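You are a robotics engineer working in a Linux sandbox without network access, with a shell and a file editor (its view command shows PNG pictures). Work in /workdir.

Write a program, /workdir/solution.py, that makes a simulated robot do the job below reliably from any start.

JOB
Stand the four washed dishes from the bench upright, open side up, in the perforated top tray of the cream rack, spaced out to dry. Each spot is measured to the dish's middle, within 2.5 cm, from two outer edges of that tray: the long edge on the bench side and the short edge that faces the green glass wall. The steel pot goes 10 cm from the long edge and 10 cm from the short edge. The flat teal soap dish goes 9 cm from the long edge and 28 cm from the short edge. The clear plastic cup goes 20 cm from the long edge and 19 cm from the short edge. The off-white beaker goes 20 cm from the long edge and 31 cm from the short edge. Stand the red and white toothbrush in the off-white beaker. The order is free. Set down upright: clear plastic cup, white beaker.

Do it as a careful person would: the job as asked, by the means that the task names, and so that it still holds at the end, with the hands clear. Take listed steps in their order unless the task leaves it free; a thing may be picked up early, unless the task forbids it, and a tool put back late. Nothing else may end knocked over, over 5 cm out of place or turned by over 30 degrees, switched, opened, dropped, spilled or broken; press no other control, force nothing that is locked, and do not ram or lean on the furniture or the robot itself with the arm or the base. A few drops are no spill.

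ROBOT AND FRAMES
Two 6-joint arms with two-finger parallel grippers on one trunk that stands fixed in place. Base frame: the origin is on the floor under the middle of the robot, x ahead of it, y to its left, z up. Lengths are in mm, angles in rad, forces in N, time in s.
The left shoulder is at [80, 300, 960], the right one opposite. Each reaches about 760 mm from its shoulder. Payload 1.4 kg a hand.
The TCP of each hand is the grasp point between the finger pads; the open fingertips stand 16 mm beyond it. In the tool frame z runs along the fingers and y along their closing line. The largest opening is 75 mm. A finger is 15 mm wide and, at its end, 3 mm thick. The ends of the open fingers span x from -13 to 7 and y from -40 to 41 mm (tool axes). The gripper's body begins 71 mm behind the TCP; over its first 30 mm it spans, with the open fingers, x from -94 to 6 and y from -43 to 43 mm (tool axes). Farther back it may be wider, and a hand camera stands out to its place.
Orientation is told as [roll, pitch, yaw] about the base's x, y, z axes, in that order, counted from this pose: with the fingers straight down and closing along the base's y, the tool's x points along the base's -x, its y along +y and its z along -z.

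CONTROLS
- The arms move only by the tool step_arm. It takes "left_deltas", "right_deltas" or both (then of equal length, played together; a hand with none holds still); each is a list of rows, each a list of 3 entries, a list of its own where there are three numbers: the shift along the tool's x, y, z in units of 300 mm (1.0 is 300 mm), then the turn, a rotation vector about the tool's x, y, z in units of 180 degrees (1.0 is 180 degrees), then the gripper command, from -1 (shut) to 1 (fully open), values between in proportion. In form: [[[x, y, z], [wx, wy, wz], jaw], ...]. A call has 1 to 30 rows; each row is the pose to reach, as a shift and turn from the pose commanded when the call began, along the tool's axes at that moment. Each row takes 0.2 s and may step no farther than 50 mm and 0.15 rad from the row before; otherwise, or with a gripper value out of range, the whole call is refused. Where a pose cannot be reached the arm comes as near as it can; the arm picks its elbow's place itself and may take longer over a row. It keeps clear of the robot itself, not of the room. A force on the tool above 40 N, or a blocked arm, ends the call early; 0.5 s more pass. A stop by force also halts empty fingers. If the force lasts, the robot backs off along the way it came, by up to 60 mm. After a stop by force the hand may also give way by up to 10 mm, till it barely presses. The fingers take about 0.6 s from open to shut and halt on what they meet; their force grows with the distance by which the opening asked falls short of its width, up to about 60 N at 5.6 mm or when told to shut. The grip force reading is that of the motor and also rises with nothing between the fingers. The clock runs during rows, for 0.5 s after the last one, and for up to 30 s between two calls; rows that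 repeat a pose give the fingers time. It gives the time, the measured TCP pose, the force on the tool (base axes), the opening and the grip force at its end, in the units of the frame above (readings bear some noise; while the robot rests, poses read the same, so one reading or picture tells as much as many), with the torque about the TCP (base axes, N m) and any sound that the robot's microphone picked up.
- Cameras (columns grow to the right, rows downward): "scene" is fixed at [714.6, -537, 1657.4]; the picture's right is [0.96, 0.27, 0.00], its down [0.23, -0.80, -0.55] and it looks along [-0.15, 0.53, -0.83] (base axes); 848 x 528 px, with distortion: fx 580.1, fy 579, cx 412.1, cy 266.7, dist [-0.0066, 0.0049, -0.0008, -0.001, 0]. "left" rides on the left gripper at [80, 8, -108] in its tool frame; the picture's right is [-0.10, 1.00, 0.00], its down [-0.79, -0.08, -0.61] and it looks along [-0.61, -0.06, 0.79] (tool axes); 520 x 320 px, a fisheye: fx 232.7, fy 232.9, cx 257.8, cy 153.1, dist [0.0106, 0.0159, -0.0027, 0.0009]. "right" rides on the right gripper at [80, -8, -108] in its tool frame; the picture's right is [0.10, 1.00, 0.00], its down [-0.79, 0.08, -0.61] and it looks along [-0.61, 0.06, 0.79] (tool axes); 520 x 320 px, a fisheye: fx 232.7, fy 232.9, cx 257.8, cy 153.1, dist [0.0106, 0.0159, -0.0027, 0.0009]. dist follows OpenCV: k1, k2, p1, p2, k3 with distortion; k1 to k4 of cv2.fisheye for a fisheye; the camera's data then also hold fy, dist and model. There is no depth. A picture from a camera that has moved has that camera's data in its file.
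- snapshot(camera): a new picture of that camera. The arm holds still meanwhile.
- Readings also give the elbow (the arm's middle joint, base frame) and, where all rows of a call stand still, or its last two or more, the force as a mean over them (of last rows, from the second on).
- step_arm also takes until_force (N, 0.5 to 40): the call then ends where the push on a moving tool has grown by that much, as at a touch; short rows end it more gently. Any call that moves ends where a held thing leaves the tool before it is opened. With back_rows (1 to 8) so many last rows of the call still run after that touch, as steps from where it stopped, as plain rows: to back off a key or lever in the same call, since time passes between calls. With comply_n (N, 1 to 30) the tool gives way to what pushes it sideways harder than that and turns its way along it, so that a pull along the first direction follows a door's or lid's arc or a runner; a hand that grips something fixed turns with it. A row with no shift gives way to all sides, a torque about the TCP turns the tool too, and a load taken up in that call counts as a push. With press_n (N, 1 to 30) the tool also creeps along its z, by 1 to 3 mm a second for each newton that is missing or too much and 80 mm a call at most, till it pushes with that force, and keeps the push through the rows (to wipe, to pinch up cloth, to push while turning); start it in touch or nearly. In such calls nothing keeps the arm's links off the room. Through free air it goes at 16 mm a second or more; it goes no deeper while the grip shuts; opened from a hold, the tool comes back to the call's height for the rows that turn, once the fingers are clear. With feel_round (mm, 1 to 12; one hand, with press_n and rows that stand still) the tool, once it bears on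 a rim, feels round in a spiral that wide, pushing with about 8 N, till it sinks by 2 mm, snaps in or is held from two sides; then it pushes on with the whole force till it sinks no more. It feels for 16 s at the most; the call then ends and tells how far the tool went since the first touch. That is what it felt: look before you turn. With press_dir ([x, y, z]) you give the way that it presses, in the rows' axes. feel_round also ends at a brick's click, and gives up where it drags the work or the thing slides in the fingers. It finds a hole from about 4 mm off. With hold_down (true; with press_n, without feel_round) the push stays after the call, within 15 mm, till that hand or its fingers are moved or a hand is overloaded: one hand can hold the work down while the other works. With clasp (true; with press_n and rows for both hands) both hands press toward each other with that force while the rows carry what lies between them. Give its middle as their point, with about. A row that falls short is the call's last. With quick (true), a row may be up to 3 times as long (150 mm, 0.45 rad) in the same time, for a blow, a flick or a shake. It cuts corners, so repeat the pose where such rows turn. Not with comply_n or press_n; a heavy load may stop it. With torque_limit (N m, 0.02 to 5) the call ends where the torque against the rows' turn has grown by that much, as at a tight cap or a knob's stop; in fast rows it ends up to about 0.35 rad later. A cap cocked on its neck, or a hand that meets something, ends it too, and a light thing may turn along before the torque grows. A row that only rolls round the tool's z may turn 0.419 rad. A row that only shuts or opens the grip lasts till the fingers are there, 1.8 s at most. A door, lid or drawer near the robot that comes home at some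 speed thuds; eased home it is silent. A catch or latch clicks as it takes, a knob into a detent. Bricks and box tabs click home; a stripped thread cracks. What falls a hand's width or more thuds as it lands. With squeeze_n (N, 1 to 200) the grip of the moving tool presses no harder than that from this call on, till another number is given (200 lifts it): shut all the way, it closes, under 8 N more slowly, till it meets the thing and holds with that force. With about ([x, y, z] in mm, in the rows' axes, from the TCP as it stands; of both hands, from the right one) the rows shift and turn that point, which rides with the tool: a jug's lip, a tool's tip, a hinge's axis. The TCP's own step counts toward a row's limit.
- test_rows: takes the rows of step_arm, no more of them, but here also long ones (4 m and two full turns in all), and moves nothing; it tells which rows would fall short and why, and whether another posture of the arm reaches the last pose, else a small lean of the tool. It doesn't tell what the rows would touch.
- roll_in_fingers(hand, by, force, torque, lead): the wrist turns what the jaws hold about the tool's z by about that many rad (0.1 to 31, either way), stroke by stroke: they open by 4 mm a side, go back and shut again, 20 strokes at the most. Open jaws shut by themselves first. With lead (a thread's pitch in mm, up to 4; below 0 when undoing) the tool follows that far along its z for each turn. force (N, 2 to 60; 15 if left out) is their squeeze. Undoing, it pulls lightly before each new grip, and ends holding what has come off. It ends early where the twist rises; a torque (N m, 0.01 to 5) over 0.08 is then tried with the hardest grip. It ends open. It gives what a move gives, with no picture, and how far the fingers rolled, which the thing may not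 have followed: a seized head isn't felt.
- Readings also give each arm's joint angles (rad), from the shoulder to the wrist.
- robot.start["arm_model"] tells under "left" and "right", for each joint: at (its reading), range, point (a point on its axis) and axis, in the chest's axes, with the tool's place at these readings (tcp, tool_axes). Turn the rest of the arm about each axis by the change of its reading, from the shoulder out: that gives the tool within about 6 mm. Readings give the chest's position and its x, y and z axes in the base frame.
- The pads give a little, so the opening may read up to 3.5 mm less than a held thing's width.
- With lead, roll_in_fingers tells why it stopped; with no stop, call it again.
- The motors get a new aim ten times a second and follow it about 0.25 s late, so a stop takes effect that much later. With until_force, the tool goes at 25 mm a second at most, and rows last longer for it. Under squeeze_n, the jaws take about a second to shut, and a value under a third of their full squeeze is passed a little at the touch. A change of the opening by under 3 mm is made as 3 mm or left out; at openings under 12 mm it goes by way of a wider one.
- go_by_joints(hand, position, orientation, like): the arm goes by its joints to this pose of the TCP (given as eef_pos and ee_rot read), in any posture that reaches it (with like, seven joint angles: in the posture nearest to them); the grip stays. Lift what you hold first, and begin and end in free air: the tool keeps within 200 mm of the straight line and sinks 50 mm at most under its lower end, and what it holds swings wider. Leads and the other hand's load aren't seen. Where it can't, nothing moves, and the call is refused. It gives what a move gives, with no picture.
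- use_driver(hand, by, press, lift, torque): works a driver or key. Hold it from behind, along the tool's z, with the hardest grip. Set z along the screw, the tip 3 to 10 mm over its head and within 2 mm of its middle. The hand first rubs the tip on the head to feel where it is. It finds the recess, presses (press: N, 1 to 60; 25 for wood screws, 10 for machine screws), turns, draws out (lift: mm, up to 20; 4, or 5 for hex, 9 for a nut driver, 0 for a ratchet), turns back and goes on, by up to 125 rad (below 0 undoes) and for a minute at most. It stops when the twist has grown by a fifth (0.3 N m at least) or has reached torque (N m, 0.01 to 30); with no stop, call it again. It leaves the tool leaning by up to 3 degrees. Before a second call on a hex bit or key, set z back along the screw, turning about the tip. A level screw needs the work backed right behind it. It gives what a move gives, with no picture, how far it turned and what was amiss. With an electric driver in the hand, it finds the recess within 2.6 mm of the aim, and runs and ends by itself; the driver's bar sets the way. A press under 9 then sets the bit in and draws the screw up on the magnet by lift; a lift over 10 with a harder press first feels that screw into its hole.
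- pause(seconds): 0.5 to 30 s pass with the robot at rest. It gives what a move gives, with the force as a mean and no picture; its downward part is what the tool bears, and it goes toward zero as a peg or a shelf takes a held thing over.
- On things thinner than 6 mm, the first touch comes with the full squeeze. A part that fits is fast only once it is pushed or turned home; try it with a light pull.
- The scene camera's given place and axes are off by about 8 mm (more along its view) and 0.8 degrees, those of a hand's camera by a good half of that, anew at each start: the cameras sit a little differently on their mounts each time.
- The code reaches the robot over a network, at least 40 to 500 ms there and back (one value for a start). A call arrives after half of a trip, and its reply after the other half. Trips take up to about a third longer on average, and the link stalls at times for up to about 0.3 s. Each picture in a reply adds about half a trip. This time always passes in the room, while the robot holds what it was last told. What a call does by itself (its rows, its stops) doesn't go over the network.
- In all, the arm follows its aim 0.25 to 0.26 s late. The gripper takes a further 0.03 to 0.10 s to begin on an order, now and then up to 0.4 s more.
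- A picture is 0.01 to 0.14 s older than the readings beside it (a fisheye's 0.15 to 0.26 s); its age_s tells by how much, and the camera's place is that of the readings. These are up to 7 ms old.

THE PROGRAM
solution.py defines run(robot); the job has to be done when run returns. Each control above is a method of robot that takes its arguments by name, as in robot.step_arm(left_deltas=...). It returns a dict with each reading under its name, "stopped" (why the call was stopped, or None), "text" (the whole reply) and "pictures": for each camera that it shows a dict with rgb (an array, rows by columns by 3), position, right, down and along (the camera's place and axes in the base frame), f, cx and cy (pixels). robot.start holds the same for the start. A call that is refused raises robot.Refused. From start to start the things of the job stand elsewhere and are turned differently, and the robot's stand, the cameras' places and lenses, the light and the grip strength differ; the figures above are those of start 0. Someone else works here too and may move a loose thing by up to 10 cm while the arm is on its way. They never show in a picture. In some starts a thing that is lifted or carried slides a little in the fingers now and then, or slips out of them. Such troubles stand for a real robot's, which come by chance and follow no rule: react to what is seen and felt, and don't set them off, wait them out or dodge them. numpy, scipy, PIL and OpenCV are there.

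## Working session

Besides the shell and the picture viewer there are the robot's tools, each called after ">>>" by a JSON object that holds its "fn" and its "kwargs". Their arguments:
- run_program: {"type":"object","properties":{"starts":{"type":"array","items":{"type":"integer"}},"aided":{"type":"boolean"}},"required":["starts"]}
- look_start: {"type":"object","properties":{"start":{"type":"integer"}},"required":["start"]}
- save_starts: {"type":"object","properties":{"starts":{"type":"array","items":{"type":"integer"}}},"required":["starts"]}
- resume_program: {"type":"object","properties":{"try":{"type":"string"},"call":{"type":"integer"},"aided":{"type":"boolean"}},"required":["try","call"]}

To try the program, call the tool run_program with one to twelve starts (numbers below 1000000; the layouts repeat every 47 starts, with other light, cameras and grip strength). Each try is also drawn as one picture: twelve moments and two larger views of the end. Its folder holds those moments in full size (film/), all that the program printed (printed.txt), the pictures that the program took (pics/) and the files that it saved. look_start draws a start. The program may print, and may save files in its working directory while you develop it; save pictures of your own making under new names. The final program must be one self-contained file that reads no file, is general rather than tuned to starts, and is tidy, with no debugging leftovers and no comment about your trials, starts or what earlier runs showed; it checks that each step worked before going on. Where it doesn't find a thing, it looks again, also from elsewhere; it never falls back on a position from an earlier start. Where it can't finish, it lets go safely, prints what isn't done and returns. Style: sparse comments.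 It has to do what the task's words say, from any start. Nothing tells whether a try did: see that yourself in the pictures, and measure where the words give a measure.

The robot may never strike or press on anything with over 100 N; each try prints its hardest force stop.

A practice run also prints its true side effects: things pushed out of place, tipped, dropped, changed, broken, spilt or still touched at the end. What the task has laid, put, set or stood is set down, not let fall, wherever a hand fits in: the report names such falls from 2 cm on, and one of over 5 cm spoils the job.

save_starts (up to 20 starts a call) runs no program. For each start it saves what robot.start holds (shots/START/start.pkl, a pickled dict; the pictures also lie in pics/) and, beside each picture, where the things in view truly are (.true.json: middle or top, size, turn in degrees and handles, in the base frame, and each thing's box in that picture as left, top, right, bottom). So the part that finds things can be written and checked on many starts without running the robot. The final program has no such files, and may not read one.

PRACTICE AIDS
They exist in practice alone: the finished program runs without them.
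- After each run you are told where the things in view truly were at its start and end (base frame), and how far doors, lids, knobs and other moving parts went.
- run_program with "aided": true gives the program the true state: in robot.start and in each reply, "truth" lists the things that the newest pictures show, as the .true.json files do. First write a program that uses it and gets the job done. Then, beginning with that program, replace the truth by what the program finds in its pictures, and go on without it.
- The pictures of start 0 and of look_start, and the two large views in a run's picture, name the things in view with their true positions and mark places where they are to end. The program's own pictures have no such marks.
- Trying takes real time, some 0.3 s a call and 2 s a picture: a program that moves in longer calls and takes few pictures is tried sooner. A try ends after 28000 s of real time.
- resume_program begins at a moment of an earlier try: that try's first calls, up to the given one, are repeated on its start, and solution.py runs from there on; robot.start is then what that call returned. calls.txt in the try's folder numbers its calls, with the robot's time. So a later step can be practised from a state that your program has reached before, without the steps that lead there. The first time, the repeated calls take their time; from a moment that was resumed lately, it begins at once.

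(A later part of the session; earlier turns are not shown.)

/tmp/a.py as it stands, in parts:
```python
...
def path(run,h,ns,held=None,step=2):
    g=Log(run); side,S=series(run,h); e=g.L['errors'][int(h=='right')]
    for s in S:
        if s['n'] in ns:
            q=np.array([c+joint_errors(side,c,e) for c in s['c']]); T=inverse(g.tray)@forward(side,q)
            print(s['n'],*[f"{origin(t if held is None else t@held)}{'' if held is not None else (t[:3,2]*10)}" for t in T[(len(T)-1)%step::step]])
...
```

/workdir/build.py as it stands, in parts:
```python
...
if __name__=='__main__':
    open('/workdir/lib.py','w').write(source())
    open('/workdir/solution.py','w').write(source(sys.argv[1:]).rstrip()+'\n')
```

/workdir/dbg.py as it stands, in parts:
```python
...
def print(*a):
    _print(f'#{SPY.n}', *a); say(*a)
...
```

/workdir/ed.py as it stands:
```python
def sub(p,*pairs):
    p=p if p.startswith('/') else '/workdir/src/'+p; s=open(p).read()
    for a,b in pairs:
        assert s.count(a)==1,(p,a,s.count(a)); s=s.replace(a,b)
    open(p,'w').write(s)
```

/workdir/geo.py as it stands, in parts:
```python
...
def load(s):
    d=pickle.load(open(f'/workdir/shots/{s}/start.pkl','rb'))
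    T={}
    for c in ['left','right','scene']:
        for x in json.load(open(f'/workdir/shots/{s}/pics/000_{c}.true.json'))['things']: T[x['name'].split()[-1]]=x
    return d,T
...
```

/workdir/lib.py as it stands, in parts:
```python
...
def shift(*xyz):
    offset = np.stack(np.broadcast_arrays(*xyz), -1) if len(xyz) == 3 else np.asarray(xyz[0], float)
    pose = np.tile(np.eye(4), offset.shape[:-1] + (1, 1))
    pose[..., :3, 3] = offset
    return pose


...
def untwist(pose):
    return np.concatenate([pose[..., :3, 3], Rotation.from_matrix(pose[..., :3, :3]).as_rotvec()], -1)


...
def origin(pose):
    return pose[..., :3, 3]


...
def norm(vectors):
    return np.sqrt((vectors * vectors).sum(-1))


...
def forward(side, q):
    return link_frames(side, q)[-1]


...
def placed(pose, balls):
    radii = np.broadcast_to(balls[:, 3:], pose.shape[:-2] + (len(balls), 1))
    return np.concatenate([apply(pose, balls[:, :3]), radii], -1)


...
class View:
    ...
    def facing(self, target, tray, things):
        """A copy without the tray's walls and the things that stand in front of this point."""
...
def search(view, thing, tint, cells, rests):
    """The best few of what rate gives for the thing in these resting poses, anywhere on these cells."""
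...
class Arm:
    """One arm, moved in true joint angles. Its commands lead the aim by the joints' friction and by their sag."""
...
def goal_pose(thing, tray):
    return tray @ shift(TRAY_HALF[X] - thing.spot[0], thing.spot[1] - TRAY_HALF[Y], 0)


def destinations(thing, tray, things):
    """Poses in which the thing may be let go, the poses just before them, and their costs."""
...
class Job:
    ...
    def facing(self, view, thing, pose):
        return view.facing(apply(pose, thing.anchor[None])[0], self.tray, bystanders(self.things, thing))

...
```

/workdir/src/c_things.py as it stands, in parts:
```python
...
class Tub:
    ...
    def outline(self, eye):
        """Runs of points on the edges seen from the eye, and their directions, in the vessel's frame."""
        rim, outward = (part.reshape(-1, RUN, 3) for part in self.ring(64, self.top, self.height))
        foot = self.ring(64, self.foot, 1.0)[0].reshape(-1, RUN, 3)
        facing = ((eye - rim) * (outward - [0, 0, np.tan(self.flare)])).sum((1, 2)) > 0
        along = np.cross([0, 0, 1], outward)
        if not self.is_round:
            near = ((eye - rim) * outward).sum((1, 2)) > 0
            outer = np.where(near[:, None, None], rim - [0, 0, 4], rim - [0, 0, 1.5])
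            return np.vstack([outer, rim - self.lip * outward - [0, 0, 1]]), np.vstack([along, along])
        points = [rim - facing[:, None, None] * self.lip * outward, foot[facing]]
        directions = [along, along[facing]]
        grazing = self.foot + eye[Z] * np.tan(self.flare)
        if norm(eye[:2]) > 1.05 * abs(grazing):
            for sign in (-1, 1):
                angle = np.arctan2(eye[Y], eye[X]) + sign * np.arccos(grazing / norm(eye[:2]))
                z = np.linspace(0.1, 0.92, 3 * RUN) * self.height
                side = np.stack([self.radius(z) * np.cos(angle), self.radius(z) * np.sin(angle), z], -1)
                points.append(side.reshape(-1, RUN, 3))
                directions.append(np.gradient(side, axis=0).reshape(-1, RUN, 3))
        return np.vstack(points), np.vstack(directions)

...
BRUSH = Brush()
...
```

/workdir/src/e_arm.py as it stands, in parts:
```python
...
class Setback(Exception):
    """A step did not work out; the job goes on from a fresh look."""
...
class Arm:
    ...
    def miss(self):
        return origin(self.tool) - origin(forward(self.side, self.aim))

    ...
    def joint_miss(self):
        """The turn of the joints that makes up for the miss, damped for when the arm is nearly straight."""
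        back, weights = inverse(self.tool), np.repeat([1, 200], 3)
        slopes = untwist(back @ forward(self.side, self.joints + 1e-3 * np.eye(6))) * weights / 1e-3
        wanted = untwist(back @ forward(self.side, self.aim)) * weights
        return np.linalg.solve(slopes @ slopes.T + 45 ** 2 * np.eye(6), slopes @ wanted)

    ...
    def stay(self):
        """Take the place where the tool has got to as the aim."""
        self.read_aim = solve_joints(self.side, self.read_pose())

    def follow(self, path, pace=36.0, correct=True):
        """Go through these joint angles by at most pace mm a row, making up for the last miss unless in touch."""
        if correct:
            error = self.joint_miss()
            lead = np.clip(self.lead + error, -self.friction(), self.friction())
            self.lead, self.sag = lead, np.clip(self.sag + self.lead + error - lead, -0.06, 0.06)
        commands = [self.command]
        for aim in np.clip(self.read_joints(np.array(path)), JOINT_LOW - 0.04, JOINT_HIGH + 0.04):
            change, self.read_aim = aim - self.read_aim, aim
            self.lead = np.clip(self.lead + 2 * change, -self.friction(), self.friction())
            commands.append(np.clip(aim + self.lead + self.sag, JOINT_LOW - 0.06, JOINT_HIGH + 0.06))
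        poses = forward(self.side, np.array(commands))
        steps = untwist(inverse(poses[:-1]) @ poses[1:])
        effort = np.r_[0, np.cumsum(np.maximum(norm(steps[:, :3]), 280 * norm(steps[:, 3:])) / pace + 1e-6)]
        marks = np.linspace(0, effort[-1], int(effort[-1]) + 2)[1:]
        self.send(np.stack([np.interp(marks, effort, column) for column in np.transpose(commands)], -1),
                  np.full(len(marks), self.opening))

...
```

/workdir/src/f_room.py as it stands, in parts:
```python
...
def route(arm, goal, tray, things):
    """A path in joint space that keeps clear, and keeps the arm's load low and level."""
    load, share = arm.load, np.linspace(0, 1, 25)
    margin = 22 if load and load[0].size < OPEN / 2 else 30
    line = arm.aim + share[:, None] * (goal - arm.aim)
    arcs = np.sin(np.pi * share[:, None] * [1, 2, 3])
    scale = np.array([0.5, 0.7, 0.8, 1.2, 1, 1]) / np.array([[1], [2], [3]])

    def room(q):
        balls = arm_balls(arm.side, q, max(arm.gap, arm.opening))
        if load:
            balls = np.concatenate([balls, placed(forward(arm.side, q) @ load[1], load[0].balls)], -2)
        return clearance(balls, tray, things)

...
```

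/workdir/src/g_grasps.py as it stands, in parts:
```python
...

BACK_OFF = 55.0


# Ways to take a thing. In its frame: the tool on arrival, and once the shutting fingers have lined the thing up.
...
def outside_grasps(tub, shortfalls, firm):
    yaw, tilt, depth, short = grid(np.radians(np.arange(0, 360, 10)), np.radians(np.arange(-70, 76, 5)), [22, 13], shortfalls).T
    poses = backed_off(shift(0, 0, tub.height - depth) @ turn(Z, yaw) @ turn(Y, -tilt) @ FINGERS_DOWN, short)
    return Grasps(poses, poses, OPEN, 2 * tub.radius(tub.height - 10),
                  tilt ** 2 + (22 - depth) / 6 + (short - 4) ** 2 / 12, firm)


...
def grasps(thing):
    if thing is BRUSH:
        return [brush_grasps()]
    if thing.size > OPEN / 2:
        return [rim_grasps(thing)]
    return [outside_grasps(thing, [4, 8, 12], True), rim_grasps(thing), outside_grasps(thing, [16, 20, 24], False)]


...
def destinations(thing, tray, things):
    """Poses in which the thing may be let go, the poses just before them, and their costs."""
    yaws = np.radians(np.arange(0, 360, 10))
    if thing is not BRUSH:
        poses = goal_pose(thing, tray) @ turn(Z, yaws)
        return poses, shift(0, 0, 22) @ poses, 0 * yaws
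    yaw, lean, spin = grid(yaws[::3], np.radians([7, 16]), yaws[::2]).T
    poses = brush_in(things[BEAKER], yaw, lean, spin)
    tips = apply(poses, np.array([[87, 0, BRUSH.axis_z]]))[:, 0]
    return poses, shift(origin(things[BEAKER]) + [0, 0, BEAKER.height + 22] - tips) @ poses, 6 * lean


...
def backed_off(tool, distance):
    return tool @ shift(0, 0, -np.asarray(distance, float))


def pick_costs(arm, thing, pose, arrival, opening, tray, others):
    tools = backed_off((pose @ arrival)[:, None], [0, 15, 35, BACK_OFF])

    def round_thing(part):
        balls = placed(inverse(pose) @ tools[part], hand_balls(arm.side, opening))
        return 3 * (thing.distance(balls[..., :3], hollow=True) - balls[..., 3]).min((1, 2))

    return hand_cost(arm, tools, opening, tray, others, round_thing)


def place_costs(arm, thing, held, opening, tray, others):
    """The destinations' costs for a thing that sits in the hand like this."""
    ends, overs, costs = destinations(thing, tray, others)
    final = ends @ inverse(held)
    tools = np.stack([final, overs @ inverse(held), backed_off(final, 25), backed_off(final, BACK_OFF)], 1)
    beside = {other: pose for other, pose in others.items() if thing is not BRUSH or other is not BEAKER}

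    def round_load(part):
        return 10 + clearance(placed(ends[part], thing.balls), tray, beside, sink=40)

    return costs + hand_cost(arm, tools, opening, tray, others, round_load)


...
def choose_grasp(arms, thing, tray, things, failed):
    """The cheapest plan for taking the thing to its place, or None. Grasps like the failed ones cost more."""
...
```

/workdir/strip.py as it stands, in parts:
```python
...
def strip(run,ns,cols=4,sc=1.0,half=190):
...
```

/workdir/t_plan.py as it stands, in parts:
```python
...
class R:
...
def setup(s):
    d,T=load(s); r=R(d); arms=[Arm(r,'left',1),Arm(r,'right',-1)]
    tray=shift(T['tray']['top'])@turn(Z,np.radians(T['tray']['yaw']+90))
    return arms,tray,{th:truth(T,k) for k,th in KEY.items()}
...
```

```bash
cd /workdir && cat logs.py t_plan.py strip.py && ls runs | tail -30 && grep -h "send" runs/013_*/dbg.txt | python3 -c "
import sys,re
for l in sys.stdin:
    m=re.search(r'miss \[(.*?)\]',l); v=[float(x) for x in m.group(1).split()]
    if v[2]>6: print(l.strip())
" | head -60
```

```text
from t_id import *
from t_dims import KEY
import glob
class Log:
    def __init__(s,run):
        s.run=run; s.L=L=pickle.load(open(f'runs/{run}/log.pkl','rb')); s.tray=L['tray']; s.calls={n:(k,kw,r) for n,k,kw,r in L['log']}
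        s.truths={}; seen={}; s.reads={}; last=L['start']
        for t in L['start'].get('truth') or []: seen[t['name'].split()[-1]]=t
        for n,k,kw,r in L['log']:
            for t in r.get('truth') or []: seen[t['name'].split()[-1]]=t
            if 'left_eef_pos' in r: last=r
            s.truths[n]=dict(seen); s.reads[n]=last
    def rgb(s,n): k,kw,r=s.calls[n]; return r['pictures'][kw['camera']]['rgb']
    def cam(s,n): return s.calls[n][1].get('camera')
    def view(s,n):
        h=s.cam(n); v=View(s.calls[n][2]['pictures'][h]); r=s.reads[n]
        if h=='scene':
            v.pose=s.L['scene']
            for i,(a,side) in enumerate((('left',1),('right',-1))):
                q=solve_joints(side,pose_of(r,a)); v.hide(arm_balls(side,q+joint_errors(side,q,s.L['errors'][i]),r[a+'_finger_gap'],True),8)
            return v
        i=int(h=='right'); side=1-2*i; e=s.L['errors'][i]; m=s.L['mounts'][i]
        q=solve_joints(side,v.pose@inverse(m)); v.tool=forward(side,q+joint_errors(side,q,e)); v.pose=v.tool@m@twist(e[9:]); v.gap=r[h+'_finger_gap']
        return v.hide(placed(v.tool,hand_balls(side,v.gap,camera=False)),.5)
    def gauge(s,n):
        tr=s.truths[1]['tray']; return s.tray@inverse(shift(tr['top'])@turn(Z,np.radians(tr['yaw']+90)))
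    def centre(s,n,k): return apply(s.gauge(n),np.array([s.truths[n][k]['centre']],float))[0]
    def fits(s): return s.L['fits']
def overlay(v,rgb,items,half=None,sc=2,dim=True):
    im=cv2.resize(rgb[...,::-1],None,fx=sc,fy=sc,interpolation=cv2.INTER_CUBIC); pts=[]
    if dim:
        m=cv2.resize(v.clear,None,fx=sc,fy=sc,interpolation=0); im[cv2.morphologyEx(m,cv2.MORPH_GRADIENT,np.ones((2,2),np.uint8))>0]=(255,128,0)
    for (th,p),c in zip(items,[(0,255,0),(255,0,255),(0,255,255),(0,0,255),(255,255,0)]):
        P=v.project(apply(p,th.outline(origin(inverse(p)@v.pose))[0].reshape(-1,3))); pts.append(P)
        for u in P: cv2.circle(im,tuple(((u+.5)*sc-.5).round().astype(int).tolist()),1,c,-1)
    if half: c=np.clip((pts[0].min(0)+pts[0].max(0))/2,half,np.array(rgb.shape[1::-1])-half); return cv2.getRectSubPix(im,(int(2*half[0]*sc),int(2*half[1]*sc)),tuple((c*sc).tolist()))
    return im
def showfits(specs,cols=3,half=(110,100),sc=2):
    ims=[];lab=[]
    for run,n,*j in specs:
        g=Log(run); f=[f for f in g.fits() if f[0]==n][j[0] if j else 0]; ims.append(overlay(g.view(n),g.rgb(n),[(KEY[f[1]],f[4][0])],half,sc)); lab.append(f'{run[9:]}#{n} q{f[4][1]:.2f}')
    cv2.imwrite('v/a.png',sheet(ims,cols,labels=lab))
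from t_dims import *
class R:
    def __init__(s,d): s.start=d
def setup(s):
    d,T=load(s); r=R(d); arms=[Arm(r,'left',1),Arm(r,'right',-1)]
    tray=shift(T['tray']['top'])@turn(Z,np.radians(T['tray']['yaw']+90))
    return arms,tray,{th:truth(T,k) for k,th in KEY.items()}
if __name__=='__main__':
  order=[KEY[k] for k in sys.argv[2].split(',')]
  for s in eval(sys.argv[1]):
    arms,tray,things=setup(s); out=f'{s:2d} {origin(tray)[:2]}'; t=time.time()
    for th in order:
        b=choose_grasp(arms,th,tray,things)
        if b is None: out+=f' | {th.name[-4:]} NONE            '
        else:
            tool=things[th]@b.arrival; ask=np.degrees(norm(untwist(b.held@b.arrival)[3:]))
            out+=f' | {th.name[-4:]} {b.arm.name[0]} c{b.cost:4.1f} t{np.degrees(np.arccos(-tool[2,2])):2.0f} a{ask:2.0f} {b.arrival[0,3] if th is BRUSH else b.width:3.0f}'
        if th is BRUSH: things[th]=destinations(th,tray,things)[0][0]
        else: things[th]=goal_pose(th,tray)
    print(out,f'{time.time()-t:.1f}s',flush=True)
from logs import *
def strip(run,ns,cols=4,sc=1.0,half=190):
    g=Log(run); ims=[];lab=[]
    for n in ns:
        if isinstance(n,tuple): n,c=n
        else: c=(0,0,60)
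        im=g.rgb(n)[...,::-1]
        if g.cam(n)=='scene':
            u=g.view(n).project(apply(g.tray,np.array([c],float)))[0]; im=cv2.getRectSubPix(cv2.resize(im,None,fx=1.4,fy=1.4,interpolation=cv2.INTER_CUBIC),(390,300),tuple((u*1.4).tolist()))
        else: im=cv2.copyMakeBorder(cv2.resize(im,(390,240)),30,30,0,0,0)
        ims.append(im); lab.append(f'{run[9:]}#{n}')
    return ims,lab
def show(*specs,cols=4):
    I=[];L=[]
    for s in specs: a,b=strip(*s); I+=a; L+=b
    cv2.imwrite('/workdir/v/a.png',sheet(I,cols,labels=L))
010_start6
010_start8
011_start1
011_start105
011_start148
011_start17
011_start190
011_start233
011_start24
011_start6
011_start60
011_start77
012_start105
012_start11
012_start148
012_start17
012_start190
012_start24
012_start36
012_start52
012_start6
012_start60
013_start105
013_start148
013_start17
013_start190
013_start24
013_start52
013_start6
013_start60
#91    send 14 miss [ 1.4 -1.5  6.2] F [0.6, 1.1, -0.9] gap 74.9
#153    send 1 miss [-0.5  1.3  6.5] F [-0.1, -1.6, 4.5] gap 13.7
#61    send 1 miss [ 4.7 -3.2  6.2] F [-1.5, 3.4, 3.0] gap 1.9
#118    send 9 miss [  9.8 -11.1  19.7] F [3.5, -0.9, 4.9] gap 60.2
#121    send 3 miss [ 8.1 -9.7 17.6] F [-0.5, -0.4, 8.0] gap 60.2
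#188    send 4 miss [2.4 1.7 6.1] F [5.9, -2.3, 0.5] gap 74.9
#191    send 16 miss [1.7 3.  6.1] F [0.2, -0.8, 0.6] gap 74.9
#198    send 6 miss [ 4.5 -1.2  6.2] F [-10.2, 4.6, -1.2] gap 74.9
#201    send 4 miss [ 4.4 -1.7  6.5] F [-6.3, 4.2, 0.1] gap 74.9
#202    send 5 miss [ 6.1 -0.8  8.7] F [8.4, -2.0, -0.7] gap 74.9
#278    send 3 miss [4.6 4.7 7.6] F [-1.9, -0.6, -1.8] gap 48.6
#280    send 17 miss [0.2 0.9 7.3] F [-0.9, 1.8, -4.1] gap 48.6
#13    send 9 miss [-0.9 -4.6  6.2] F [-0.4, 1.0, 0.6] gap 75.0
#90    send 1 miss [3.2 2.  6.7] F [-0.6, -1.4, 5.1] gap 5.8
#103    send 5 miss [3.9 0.9 9.7] F [12.2, -1.2, 0.8] gap 75.0
#149    send 1 miss [0.1 0.  6.1] F [7.2, 5.2, 5.7] gap 32.7
#182    send 1 miss [ 7.  -1.2  6.3] F [-5.7, -0.8, 1.0] gap 5.1
#196    send 3 miss [3.8 2.4 7.1] F [5.8, 3.5, -0.7] gap 49.0
#91    send 1 miss [ 2.1 -4.   6.3] F [0.7, 0.7, 4.1] gap 58.1
#188    send 3 miss [4.3 4.2 7.6] F [2.6, 3.1, -1.1] gap 48.8
#87    send 1 miss [1.7 1.9 6.6] F [-0.3, -1.4, 3.7] gap 5.4
#129    send 4 miss [ 1.8 -3.5  6.5] F [7.2, -0.7, -0.5] gap 75.0
#227    send 1 miss [3.8 2.8 6.3] F [0.6, 0.4, 1.7] gap 7.2
#229    send 4 miss [7.9 4.2 6.1] F [0.1, 0.2, -0.2] gap 48.0
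#230    send 3 miss [3.1 2.4 7.2] F [3.8, 3.7, -2.2] gap 48.0
#231    send 3 miss [0.9 0.9 6.4] F [2.6, 1.8, -0.8] gap 48.0
#189    send 6 miss [3.4 5.3 7. ] F [2.3, 0.8, -0.2] gap 5.0
#199    send 3 miss [ 3.  -0.9  6.1] F [1.4, 0.2, -1.1] gap 49.0
#190    send 1 miss [4.  1.4 6.6] F [-0.5, 0.5, 2.4] gap 5.4
#193    send 3 miss [6.5 3.6 8.1] F [3.2, 0.7, -2.7] gap 48.6
#194    send 3 miss [3.2 1.3 6.6] F [0.3, 1.1, -1.5] gap 48.6
#195    send 17 miss [ 1.6 -0.9  6.6] F [1.9, -0.4, -0.6] gap 48.6
#112    send 2 miss [ 0.8 -1.1  6.9] F [-2.3, 2.2, 3.4] gap 59.2
```

```bash
cd /workdir && cp -r src /workdir/v/src_013 && python3 - <<'EOF'
from ed import sub
sub('c_things.py',("""        points = [rim - facing[:, None, None] * self.lip * outward, foot[facing]]
        directions = [along, along[facing]]
""","""        into, under = eye[Z] > self.height, eye[Z] < 0
        points = [(rim - into * facing[:, None, None] * self.lip * outward)[facing | into], foot[facing | under]]
        directions = [along[facing | into], along[facing | under]]
"""))
sub('e_arm.py',("""        if correct:
            error = self.joint_miss()
""","""        if correct:
            if self.miss[Z] > 13:
                self.stay()
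                raise Setback(f"the {self.name} arm is held up by something")
            error = self.joint_miss()
"""))
sub('f_room.py',("""    \"\"\"A path in joint space that keeps clear, and keeps the arm's load low and level.\"\"\"
""","""    \"\"\"A path in joint space that keeps clear. The load stays low and level, with room to slide in the fingers.\"\"\"
"""),("""            balls = np.concatenate([balls, placed(forward(arm.side, q) @ load[1], load[0].balls)], -2)
""","""            balls = np.concatenate([balls, placed(shift(0, 0, -15) @ forward(arm.side, q) @ load[1], load[0].balls)], -2)
"""))
sub('g_grasps.py',("""BACK_OFF = 55.0

""","""BACK_OFF, HOVER = 55.0, 46.0
"""),
("""[22, 13], shortfalls).T""","""[31, 22, 13], shortfalls).T"""),
("""tilt ** 2 + (22 - depth) / 6 + (short - 4) ** 2 / 12, firm)""","""tilt ** 2 + (31 - depth) ** 2 / 110 + short ** 2 / 30, firm)"""),
("""outside_grasps(thing, [4, 8, 12], True)""","""outside_grasps(thing, [1, 6, 12], True)"""),
("""        return poses, shift(0, 0, 22) @ poses, 0 * yaws""","""        return poses, shift(0, 0, HOVER) @ poses, 0 * yaws"""),
("""BEAKER.height + 22] - tips) @ poses, 6 * lean""","""BEAKER.height + 34] - tips) @ poses, 6 * lean"""),
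("""def pick_costs(""","""def retreat(thing):
    \"\"\"How far the hand backs off after letting go: the toothbrush needs room to settle in the beaker.\"\"\"
    return 2 * BACK_OFF if thing is BRUSH else BACK_OFF


def pick_costs("""),
("""backed_off(final, 25), backed_off(final, BACK_OFF)], 1)
""","""backed_off(final, 25), backed_off(final, retreat(thing))], 1)
    if thing is BRUSH:
        costs = costs + 2.5 + 9 * (ends[:, :2, X] * final[:, :2, Z]).sum(1)
"""))
EOF
python3 build.py && cat t_dims.py | head -30 && python3 - <<'EOF'
import sys
sys.path.insert(0,'/workdir')
s=open('/workdir/t_plan.py').read()
s=s.replace("choose_grasp(arms,th,tray,things)","choose_grasp(arms,th,tray,things,[])").replace("{b.arrival[0,3] if th is BRUSH else b.width:3.0f}","{b.arrival[0,3] if th is BRUSH else b.width:3.0f} d{th.height-backed_off(b.arrival,0)[2,3]:2.0f}{\"\" if b.firm else \"!\"}")
open('/workdir/t_plan.py','w').write(s)
EOF
(OMP_NUM_THREADS=1 python3 t_plan.py 'range(0,24)' dish,cup,beaker,toothbrush,pot > v/p0.txt 2>&1 &) ; OMP_NUM_THREADS=1 python3 t_plan.py 'range(24,47)' dish,cup,beaker,toothbrush,pot > v/p1.txt 2>&1; sleep 15; cat v/p0.txt v/p1.txt
```

```text
from t_tray import *
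import pickle
KEY={'pot':POT,'beaker':BEAKER,'dish':DISH,'cup':CUP,'toothbrush':BRUSH}
def truth(T,k):
    tyaw=np.radians(T['tray']['yaw']+90); c=T[k]['centre']
    p=shift(c[0],c[1],800)@turn(Z,np.radians(T[k]['yaw']+90) if k in('dish','toothbrush') else 0)
    return p@shift(0,-3,0) if k=='toothbrush' else p
def prep(starts):
    out=[]
    for s in starts:
        d,T=load(s); v=scene(d); true=shift(T['tray']['top'])@turn(Z,np.radians(T['tray']['yaw']+90))
        r=register(v,find_tray(v)); v.pose=true@r[0]; out.append((s,v,true,T))
    return out
if __name__=='__main__':
    D=prep(range(47)); pickle.dump(D,open('/tmp/D.pkl','wb'))
    for k,th in KEY.items():
        rows=[]
        for s,v,tr,T in D:
            P=apply(tr,grid(np.arange(175,450,8),np.arange(-320,400,8),[-20])); P=P[v.sees(P)]
            ref=np.median(v.sample(v.channels,v.project(P)),0)
            b=apply(truth(T,k),th.body); b=b[v.sees(b)]
            if len(b)<5: continue
            c=v.sample(cv2.GaussianBlur(v.channels,(0,0),1.),v.project(b))-ref
            rows.append(np.percentile(c,[15,50,85],axis=0).T.ravel())
        rows=np.array(rows); np.set_printoptions(precision=2); print(k,'L15 50 85 | warm | green'); print(np.percentile(rows,[0,10,50,90,100],axis=0))
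    rows=[]
    for s,v,tr,T in D:
        P=apply(tr,grid(np.arange(175,450,3),np.arange(-320,400,3),[-20])); P=P[v.sees(P)]
        for k,th in KEY.items(): P=P[norm(P-origin(truth(T,k)))>th.size+60]
        c=v.sample(cv2.GaussianBlur(v.channels,(0,0),1.),v.project(P)); rows.append(np.percentile(c-np.median(c,0),[2,15,85,98],axis=0).T.ravel())
 0 [390. -50.] | dish l c 4.7 t35 a10   5 d-5 |  cup r c 0.5 t40 a 0  59 d30 | aker l c 3.3 t65 a 0  57 d22 | rush r c 4.1 t40 a 0 -40 d-7 |  pot r c 2.1 t30 a 0   2 d11 1.3s
 1 [390.  50.] | dish l c 6.2 t40 a20   5 d-4 |  cup l c 2.2 t55 a 0  59 d21 | aker l c 0.3 t30 a 0  57 d30 | rush l c 5.0 t40 a 0 -40 d-7 |  pot r c 2.1 t30 a 0   2 d11 1.6s
 2 [390.  50.] | dish l c 2.9 t28 a 0   5 d-6 |  cup l c 1.8 t55 a 0  59 d21 | aker l c 1.1 t60 a 0  57 d30 | rush l c 5.0 t40 a 0 -40 d-7 |  pot r c 2.1 t30 a 0   2 d11 1.5s
 3 [390. -50.] | dish l c 1.8 t28 a 0   5 d-6 |  cup r c 0.5 t40 a 0  59 d30 | aker l c 0.9 t50 a 0  57 d30 | rush r c 4.1 t40 a 0 -40 d-7 |  pot r c 2.1 t30 a 0   2 d11 1.7s
 4 [390. -50.] | dish l c 1.9 t19 a 0   5 d-5 |  cup r c 0.5 t40 a 0  59 d30 | aker l c 1.0 t55 a 0  57 d30 | rush r c 4.1 t40 a 0 -40 d-7 |  pot r c 2.1 t30 a 0   2 d11 1.6s
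 5 [390. -50.] | dish l c 1.6 t19 a 0   5 d-5 |  cup r c 0.5 t40 a 0  59 d30 | aker l c 1.3 t60 a 0  57 d30 | rush r c 4.1 t40 a 0 -40 d-7 |  pot r c 2.1 t30 a 0   2 d11 1.5s
 6 [440. -50.] | dish l c 1.6 t22 a 0   5 d-6 |  cup r c 4.7 t60 a 0  59 d22 | aker l c 4.4 t65 a 0  57 d19 | rush r c 6.8 t40 a 0 -75 d-7 |  pot r c 2.6 t40 a 0   2 d11 1.1s
 7 [390. -50.] | dish l c 3.3 t29 a10   5 d-4 |  cup r c 0.5 t40 a 0  59 d30 | aker l c 1.4 t60 a 0  57 d30 | rush r c 4.1 t40 a 0 -40 d-7 |  pot r c 2.1 t30 a 0   2 d11 1.4s
 8 [453.  99.] | dish l c 4.7 t44 a 0   5 d-5 |  cup l c 0.5 t40 a 0  59 d30 | aker l c 0.5 t40 a 0  57 d30 | rush l c 3.8 t30 a 0 -39 d-8 |  pot l c 8.7 t45 a40   2 d12 1.5s
 9 [390. -50.] | dish l c 4.5 t35 a10   5 d-5 |  cup r c 0.5 t40 a 0  59 d30 | aker l c 0.7 t45 a 0  57 d30 | rush r c 4.1 t40 a 0 -40 d-7 |  pot r c 2.1 t30 a 0   2 d11 1.5s
10 [390. -50.] | dish l c 3.7 t35 a10   5 d-5 |  cup r c 0.5 t40 a 0  59 d30 | aker l c 0.4 t35 a 0  57 d30 | rush r c 4.1 t40 a 0 -40 d-7 |  pot r c 2.1 t30 a 0   2 d11 1.6s
11 [440. -50.] | dish l c 5.1 t39 a20   5 d-3 |  cup r c 4.7 t60 a 0  59 d22 | aker l c 0.4 t35 a 0  57 d30 | rush r c 6.8 t40 a 0 -75 d-7 |  pot r c 2.6 t40 a 0   2 d11 1.3s
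12 [390.  50.] | dish l c 2.0 t28 a 0   5 d-6 |  cup l c 1.8 t55 a 0  59 d21 | aker l c 0.8 t50 a 0  57 d30 | rush l c 5.0 t40 a 0 -40 d-7 |  pot r c 2.1 t30 a 0   2 d11 1.6s
13 [390. -50.] | dish l c 5.8 t43 a20   5 d-4 |  cup r c 0.5 t40 a 0  59 d30 | aker l c 1.0 t55 a 0  57 d30 | rush r c 4.1 t40 a 0 -40 d-7 |  pot r c 2.1 t30 a 0   2 d11 1.4s
14 [390. -50.] | dish l c 1.6 t22 a 0   5 d-6 |  cup r c 0.5 t40 a 0  59 d30 | aker l c 1.0 t55 a 0  57 d30 | rush r c 4.1 t40 a 0 -40 d-7 |  pot r c 2.1 t30 a 0   2 d11 1.6s
15 [390. -50.] | dish l c 3.3 t29 a10   5 d-4 |  cup r c 0.5 t40 a 0  59 d30 | aker l c 0.8 t50 a 0  57 d30 | rush r c 4.1 t40 a 0 -40 d-7 |  pot r c 2.1 t30 a 0   2 d11 1.5s
16 [390. -50.] | dish l c 1.7 t28 a 0   5 d-6 |  cup r c 0.5 t40 a 0  59 d30 | aker l c 1.0 t55 a 0  57 d30 | rush r c 4.1 t40 a 0 -40 d-7 |  pot r c 2.1 t30 a 0   2 d11 1.6s
17 [440.   0.] | dish l c 5.1 t39 a20   5 d-3 |  cup r c 4.9 t50 a 0   0 d-3 | aker l c 5.2 t65 a 0  57 d22 | rush r c13.9 t45 a10 -76 d-7 |  pot r c 2.8 t50 a 0   2 d13 1.0s
18 [390. -50.] | dish l c 4.2 t35 a10   5 d-5 |  cup r c 0.5 t40 a 0  59 d30 | aker l c 0.9 t50 a 0  57 d30 | rush r c 4.1 t40 a 0 -40 d-7 |  pot r c 2.1 t30 a 0   2 d11 1.5s
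19 [390. -50.] | dish l c 1.6 t19 a 0   5 d-5 |  cup r c 0.5 t40 a 0  59 d30 | aker l c 0.8 t50 a 0  57 d30 | rush r c 4.1 t40 a 0 -40 d-7 |  pot r c 2.1 t30 a 0   2 d11 1.5s
20 [390. -50.] | dish l c 3.4 t29 a10   5 d-4 |  cup r c 0.5 t40 a 0  59 d30 | aker l c 0.5 t40 a 0  57 d30 | rush r c 4.1 t40 a 0 -40 d-7 |  pot r c 2.1 t30 a 0   2 d11 1.6s
21 [390. -50.] | dish l c 2.3 t35 a 0   5 d-6 |  cup r c 0.5 t40 a 0  59 d30 | aker l c 2.1 t65 a 0  57 d22 | rush r c 4.1 t40 a 0 -40 d-7 |  pot r c 2.1 t30 a 0   2 d11 1.5s
22 [390.  50.] | dish l c 2.3 t35 a 0   5 d-6 |  cup l c 1.8 t55 a 0  59 d21 | aker l c 1.2 t60 a 0  57 d30 | rush l c 5.0 t40 a 0 -40 d-7 |  pot r c 2.1 t30 a 0   2 d11 1.5s
23 [ 390. -100.] | dish l c 1.6 t19 a 0   5 d-5 |  cup r c 0.4 t35 a 0  59 d30 | aker l c 0.3 t30 a 0  57 d30 | rush r c 3.5 t35 a 0 -40 d-8 |  pot r c 2.1 t30 a 0   2 d11 1.9s
24 [440.   0.] | dish l c 3.4 t31 a10   5 d-5 |  cup r c 4.9 t50 a 0   0 d-3 | aker l c28.6 t75 a 0  57 d 8! | rush r c13.9 t45 a10 -76 d-7 |  pot r c 2.8 t50 a 0   2 d13 1.0s
25 [ 390. -100.] | dish l c 1.7 t28 a 0   5 d-6 |  cup r c 0.4 t35 a 0  59 d30 | aker r c 0.4 t35 a 0  57 d30 | rush r c 3.5 t35 a 0 -40 d-8 |  pot r c 2.1 t30 a 0   2 d11 1.9s
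26 [390.   0.] | dish l c 1.6 t19 a 0   5 d-5 |  cup r c 1.0 t45 a 0  59 d30 | aker l c 1.0 t55 a 0  57 d30 | rush r c 5.3 t40 a 0 -55 d-7 |  pot r c 2.1 t30 a 0   2 d11 1.4s
27 [390. -50.] | dish l c 2.3 t35 a 0   5 d-6 |  cup r c 0.5 t40 a 0  59 d30 | aker l c 1.0 t55 a 0  57 d30 | rush r c 4.1 t40 a 0 -40 d-7 |  pot r c 2.1 t30 a 0   2 d11 1.6s
28 [390.  50.] | dish l c 4.4 t53 a 0   5 d-4 |  cup l c 1.8 t55 a 0  59 d21 | aker l c 2.7 t65 a 0  57 d22 | rush l c 5.0 t40 a 0 -40 d-7 |  pot r c 2.1 t30 a 0   2 d11 1.3s
29 [390.   0.] | dish l c 1.6 t19 a 0   5 d-5 |  cup r c 1.0 t45 a 0  59 d30 | aker l c 0.8 t50 a 0  57 d30 | rush r c 5.3 t40 a 0 -55 d-7 |  pot r c 2.1 t30 a 0   2 d11 1.5s
30 [453.  99.] | dish l c 1.7 t28 a 0   5 d-6 |  cup l c 0.5 t40 a 0  59 d30 | aker l c 0.1 t15 a 0  57 d30 | rush l c 3.8 t30 a 0 -39 d-8 |  pot l c 8.7 t45 a40   2 d12 1.8s
31 [390.  50.] | dish l c 5.2 t43 a20   5 d-4 |  cup r c 2.2 t55 a 0  59 d30 | aker l c 0.2 t25 a 0  57 d30 | rush l c 5.0 t40 a 0 -40 d-7 |  pot r c 2.1 t30 a 0   2 d11 1.8s
32 [390.  50.] | dish l c 5.1 t40 a20   5 d-4 |  cup l c 1.8 t55 a 0  59 d21 | aker l c 1.1 t60 a 0  57 d30 | rush l c 5.0 t40 a 0 -40 d-7 |  pot r c 2.1 t30 a 0   2 d11 1.3s
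33 [ 390. -100.] | dish l c 5.0 t41 a10   5 d-5 |  cup r c 0.4 t35 a 0  59 d30 | aker r c 0.8 t50 a 0  57 d30 | rush r c 3.5 t35 a 0 -40 d-8 |  pot r c 2.1 t30 a 0   2 d11 1.5s
34 [ 453. -170.] | dish r c13.2 t56 a10   5 d-4 |  cup r c 0.2 t20 a 0  59 d30 | aker r c 2.1 t65 a 0  57 d22 | rush r c 3.0 t25 a 0 -38 d-8 |  pot r c 1.7 t 4 a 0   2 d12 1.6s
35 [390. -50.] | dish l c 3.0 t44 a 0   5 d-5 |  cup r c 0.5 t40 a 0  59 d30 | aker l c 1.0 t55 a 0  57 d30 | rush r c 4.1 t40 a 0 -40 d-7 |  pot r c 2.1 t30 a 0   2 d11 1.5s
36 [453.  99.] | dish l c 1.7 t28 a 0   5 d-6 |  cup l c 0.5 t40 a 0  59 d30 | aker l c 0.3 t30 a 0  57 d30 | rush l c 3.8 t30 a 0 -39 d-8 |  pot l c 8.7 t45 a40   2 d12 1.5s
37 [390. -50.] | dish l c 1.6 t19 a 0   5 d-5 |  cup r c 0.5 t40 a 0  59 d30 | aker l c 2.2 t65 a 0  57 d22 | rush r c 4.1 t40 a 0 -40 d-7 |  pot r c 2.1 t30 a 0   2 d11 1.4s
38 [390. -50.] | dish l c 5.1 t40 a20   5 d-4 |  cup r c 0.5 t40 a 0  59 d30 | aker l c 0.7 t45 a 0  57 d30 | rush r c 4.1 t40 a 0 -40 d-7 |  pot r c 2.1 t30 a 0   2 d11 1.6s
39 [390. -50.] | dish l c 5.1 t40 a20   5 d-4 |  cup r c 0.5 t40 a 0  59 d30 | aker l c 0.4 t35 a 0  57 d30 | rush r c 4.1 t40 a 0 -40 d-7 |  pot r c 2.1 t30 a 0   2 d11 1.6s
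40 [390.  50.] | dish l c 2.0 t28 a 0   5 d-6 |  cup l c 1.8 t55 a 0  59 d21 | aker l c 1.1 t60 a 0  57 d30 | rush l c 5.0 t40 a 0 -40 d-7 |  pot r c 2.1 t30 a 0   2 d11 1.5s
41 [ 390. -100.] | dish l c 1.6 t19 a 0   5 d-5 |  cup r c 0.4 t35 a 0  59 d30 | aker l c 1.0 t55 a 0  57 d30 | rush r c 3.5 t35 a 0 -40 d-8 |  pot r c 2.1 t30 a 0   2 d11 1.6s
42 [453.  99.] | dish l c 1.6 t19 a 0   5 d-5 |  cup l c 0.5 t40 a 0  59 d30 | aker l c 0.5 t40 a 0  57 d30 | rush l c 3.8 t30 a 0 -39 d-8 |  pot l c 8.7 t45 a40   2 d12 1.4s
43 [390.  50.] | dish l c 5.1 t29 a10   5 d-4 |  cup r c 2.2 t55 a 0  59 d30 | aker l c 0.3 t30 a 0  57 d30 | rush l c 5.0 t40 a 0 -40 d-7 |  pot r c 2.1 t30 a 0   2 d11 1.7s
44 [390.   0.] | dish l c 2.0 t28 a 0   5 d-6 |  cup r c 1.0 t45 a 0  59 d30 | aker l c 0.8 t50 a 0  57 d30 | rush r c 5.3 t40 a 0 -55 d-7 |  pot r c 2.1 t30 a 0   2 d11 1.6s
45 [453.  99.] | dish l c 1.6 t22 a 0   5 d-6 |  cup l c 0.5 t40 a 0  59 d30 | aker l c 0.2 t25 a 0  57 d30 | rush l c 3.8 t30 a 0 -39 d-8 |  pot l c 8.7 t45 a40   2 d12 1.6s
46 [390.  50.] | dish l c 5.1 t39 a20   5 d-3 |  cup l c 1.8 t55 a 0  59 d21 | aker l c 4.3 t65 a 0  57 d19 | rush l c 5.0 t40 a 0 -40 d-7 |  pot r c 2.1 t30 a 0   2 d11 1.2s
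```

```bash
cd /workdir && grep -h PLAN runs/013_start{6,17,24}/dbg.txt; cat > t_var.py <<'EOF'
import sys,re,types
src=open('/workdir/lib.py').read()
import t_plan
def variant(*pairs):
    s=src
    for a,b in pairs:
        assert a in s,a; s=s.replace(a,b)
    m=types.ModuleType('m'); exec(s,m.__dict__); return m
def plans(m,starts,order=('DISH','CUP','BEAKER','BRUSH','POT'),only=None):
    import numpy as np
    for s in starts:
        d,T=t_plan.load(s); r=t_plan.R(d); arms=[m.Arm(r,'left',1),m.Arm(r,'right',-1)]
        _,tray,th0=t_plan.setup(s); byname={t.name:t for t in m.THINGS}; things={byname[t.name]:p for t,p in th0.items()}; out=f'{s:2d}'
        for k in order:
            th=getattr(m,k)
            if not only or k in only:
                b=m.choose_grasp(arms,th,tray,things,[])
                if b is None: out+=f' | {k} NONE'
                else: out+=f' | {k} {b.arm.name[0]} c{b.cost:4.1f} t{np.degrees(np.arccos(-(things[th]@b.arrival)[2,2])):2.0f} a{np.degrees(m.norm(m.untwist(b.held@b.arrival)[3:])):2.0f} {m.origin(b.arrival).round()} {"" if b.firm else "!"}'
            things[th]=m.destinations(th,tray,things)[0][0] if k=='BRUSH' else m.goal_pose(th,tray)
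        print(out,flush=True)
if __name__=='__main__':
    for name,p in [('now',()),('hover22',(('BEAKER.height + 34]','BEAKER.height + 22]'),)),('retreat55',(('2 * BACK_OFF if','BACK_OFF if'),)),('nolean',(('2.5 + 9 *','0 *'),))]:
        print(name); plans(variant(*p),[0,6,17,26],only=['BRUSH'])
EOF
python3 t_var.py
```

```text
#38 PLAN soap dish ('left', 'cost 1.6 tilt 22 askew 0', [-42.0, -7.0, 23.0])
#69 PLAN clear cup ('right', 'cost 2.4 tilt 60 askew 0', [-2.0, -3.0, 50.0])
#96 PLAN beaker ('left', 'cost 3.4 tilt 70 askew 0', [-2.0, 3.0, 73.0])
#123 PLAN toothbrush ('right', 'cost 3.7 tilt 40 askew 0', [-75.0, 0.0, 17.0])
#165 PLAN steel pot ('right', 'cost 2.4 tilt 40 askew 0', [-51.0, 43.0, 40.0])
#36 PLAN soap dish ('left', 'cost 5.1 tilt 39 askew 20', [-45.0, -6.0, 20.0])
#66 PLAN clear cup ('right', 'cost 5.3 tilt 50 askew 0', [-3.0, -31.0, 74.0])
#96 PLAN beaker ('left', 'cost 7.1 tilt 70 askew 0', [-3.0, 2.0, 73.0])
#105 PLAN beaker ('left', 'cost 7.1 tilt 70 askew 0', [-3.0, 2.0, 73.0])
#136 PLAN toothbrush ('right', 'cost 11.8 tilt 45 askew 10', [-76.0, -1.0, 17.0])
#172 PLAN steel pot ('right', 'cost 2.8 tilt 50 askew 0', [-43.0, 51.0, 39.0])
#36 PLAN soap dish ('left', 'cost 3.4 tilt 31 askew 10', [-44.0, -7.0, 22.0])
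#66 PLAN clear cup ('right', 'cost 5.8 tilt 60 askew 0', [-30.0, 7.0, 72.0])
#93 PLAN beaker ('left', 'cost 47.1 tilt 75 askew 0', [-22.0, 8.0, 78.0])
#105 PLAN beaker ('left', 'cost 47.1 tilt 75 askew 0', [-22.0, 8.0, 78.0])
#132 PLAN beaker ('left', 'cost 3.3 tilt 70 askew 0', [-3.0, 2.0, 73.0])
#141 PLAN beaker ('left', 'cost 3.3 tilt 70 askew 0', [-3.0, 2.0, 73.0])
#168 PLAN toothbrush ('right', 'cost 11.5 tilt 45 askew 20', [-75.0, -2.0, 17.0])
#201 PLAN steel pot ('right', 'cost 2.8 tilt 50 askew 0', [-51.0, 43.0, 39.0])
now
 0 | BRUSH r c 4.1 t40 a 0 [-40.   0.  17.] 
 6 | BRUSH r c 6.8 t40 a 0 [-75.   0.  17.] 
17 | BRUSH r c13.9 t45 a10 [-76.  -1.  17.] 
26 | BRUSH r c 5.3 t40 a 0 [-55.   0.  17.] 
hover22
 0 | BRUSH r c 4.1 t40 a 0 [-40.   0.  17.] 
 6 | BRUSH r c 6.8 t40 a 0 [-75.   0.  17.] 
17 | BRUSH r c13.4 t45 a10 [-76.  -1.  17.] 
26 | BRUSH r c 5.3 t40 a 0 [-55.   0.  17.] 
retreat55
 0 | BRUSH r c 3.4 t40 a 0 [-40.   0.  17.] 
 6 | BRUSH r c 6.8 t40 a 0 [-75.   0.  17.] 
17 | BRUSH r c13.9 t45 a10 [-76.  -1.  17.] 
26 | BRUSH r c 5.3 t40 a 0 [-55.   0.  17.] 
nolean
 0 | BRUSH r c 1.8 t40 a 0 [-40.   0.  17.] 
 6 | BRUSH r c 4.3 t40 a 0 [-75.   0.  17.] 
17 | BRUSH r c11.3 t45 a10 [-76.  -1.  17.] 
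26 | BRUSH r c 2.8 t40 a 0 [-55.   0.  17.] 
```

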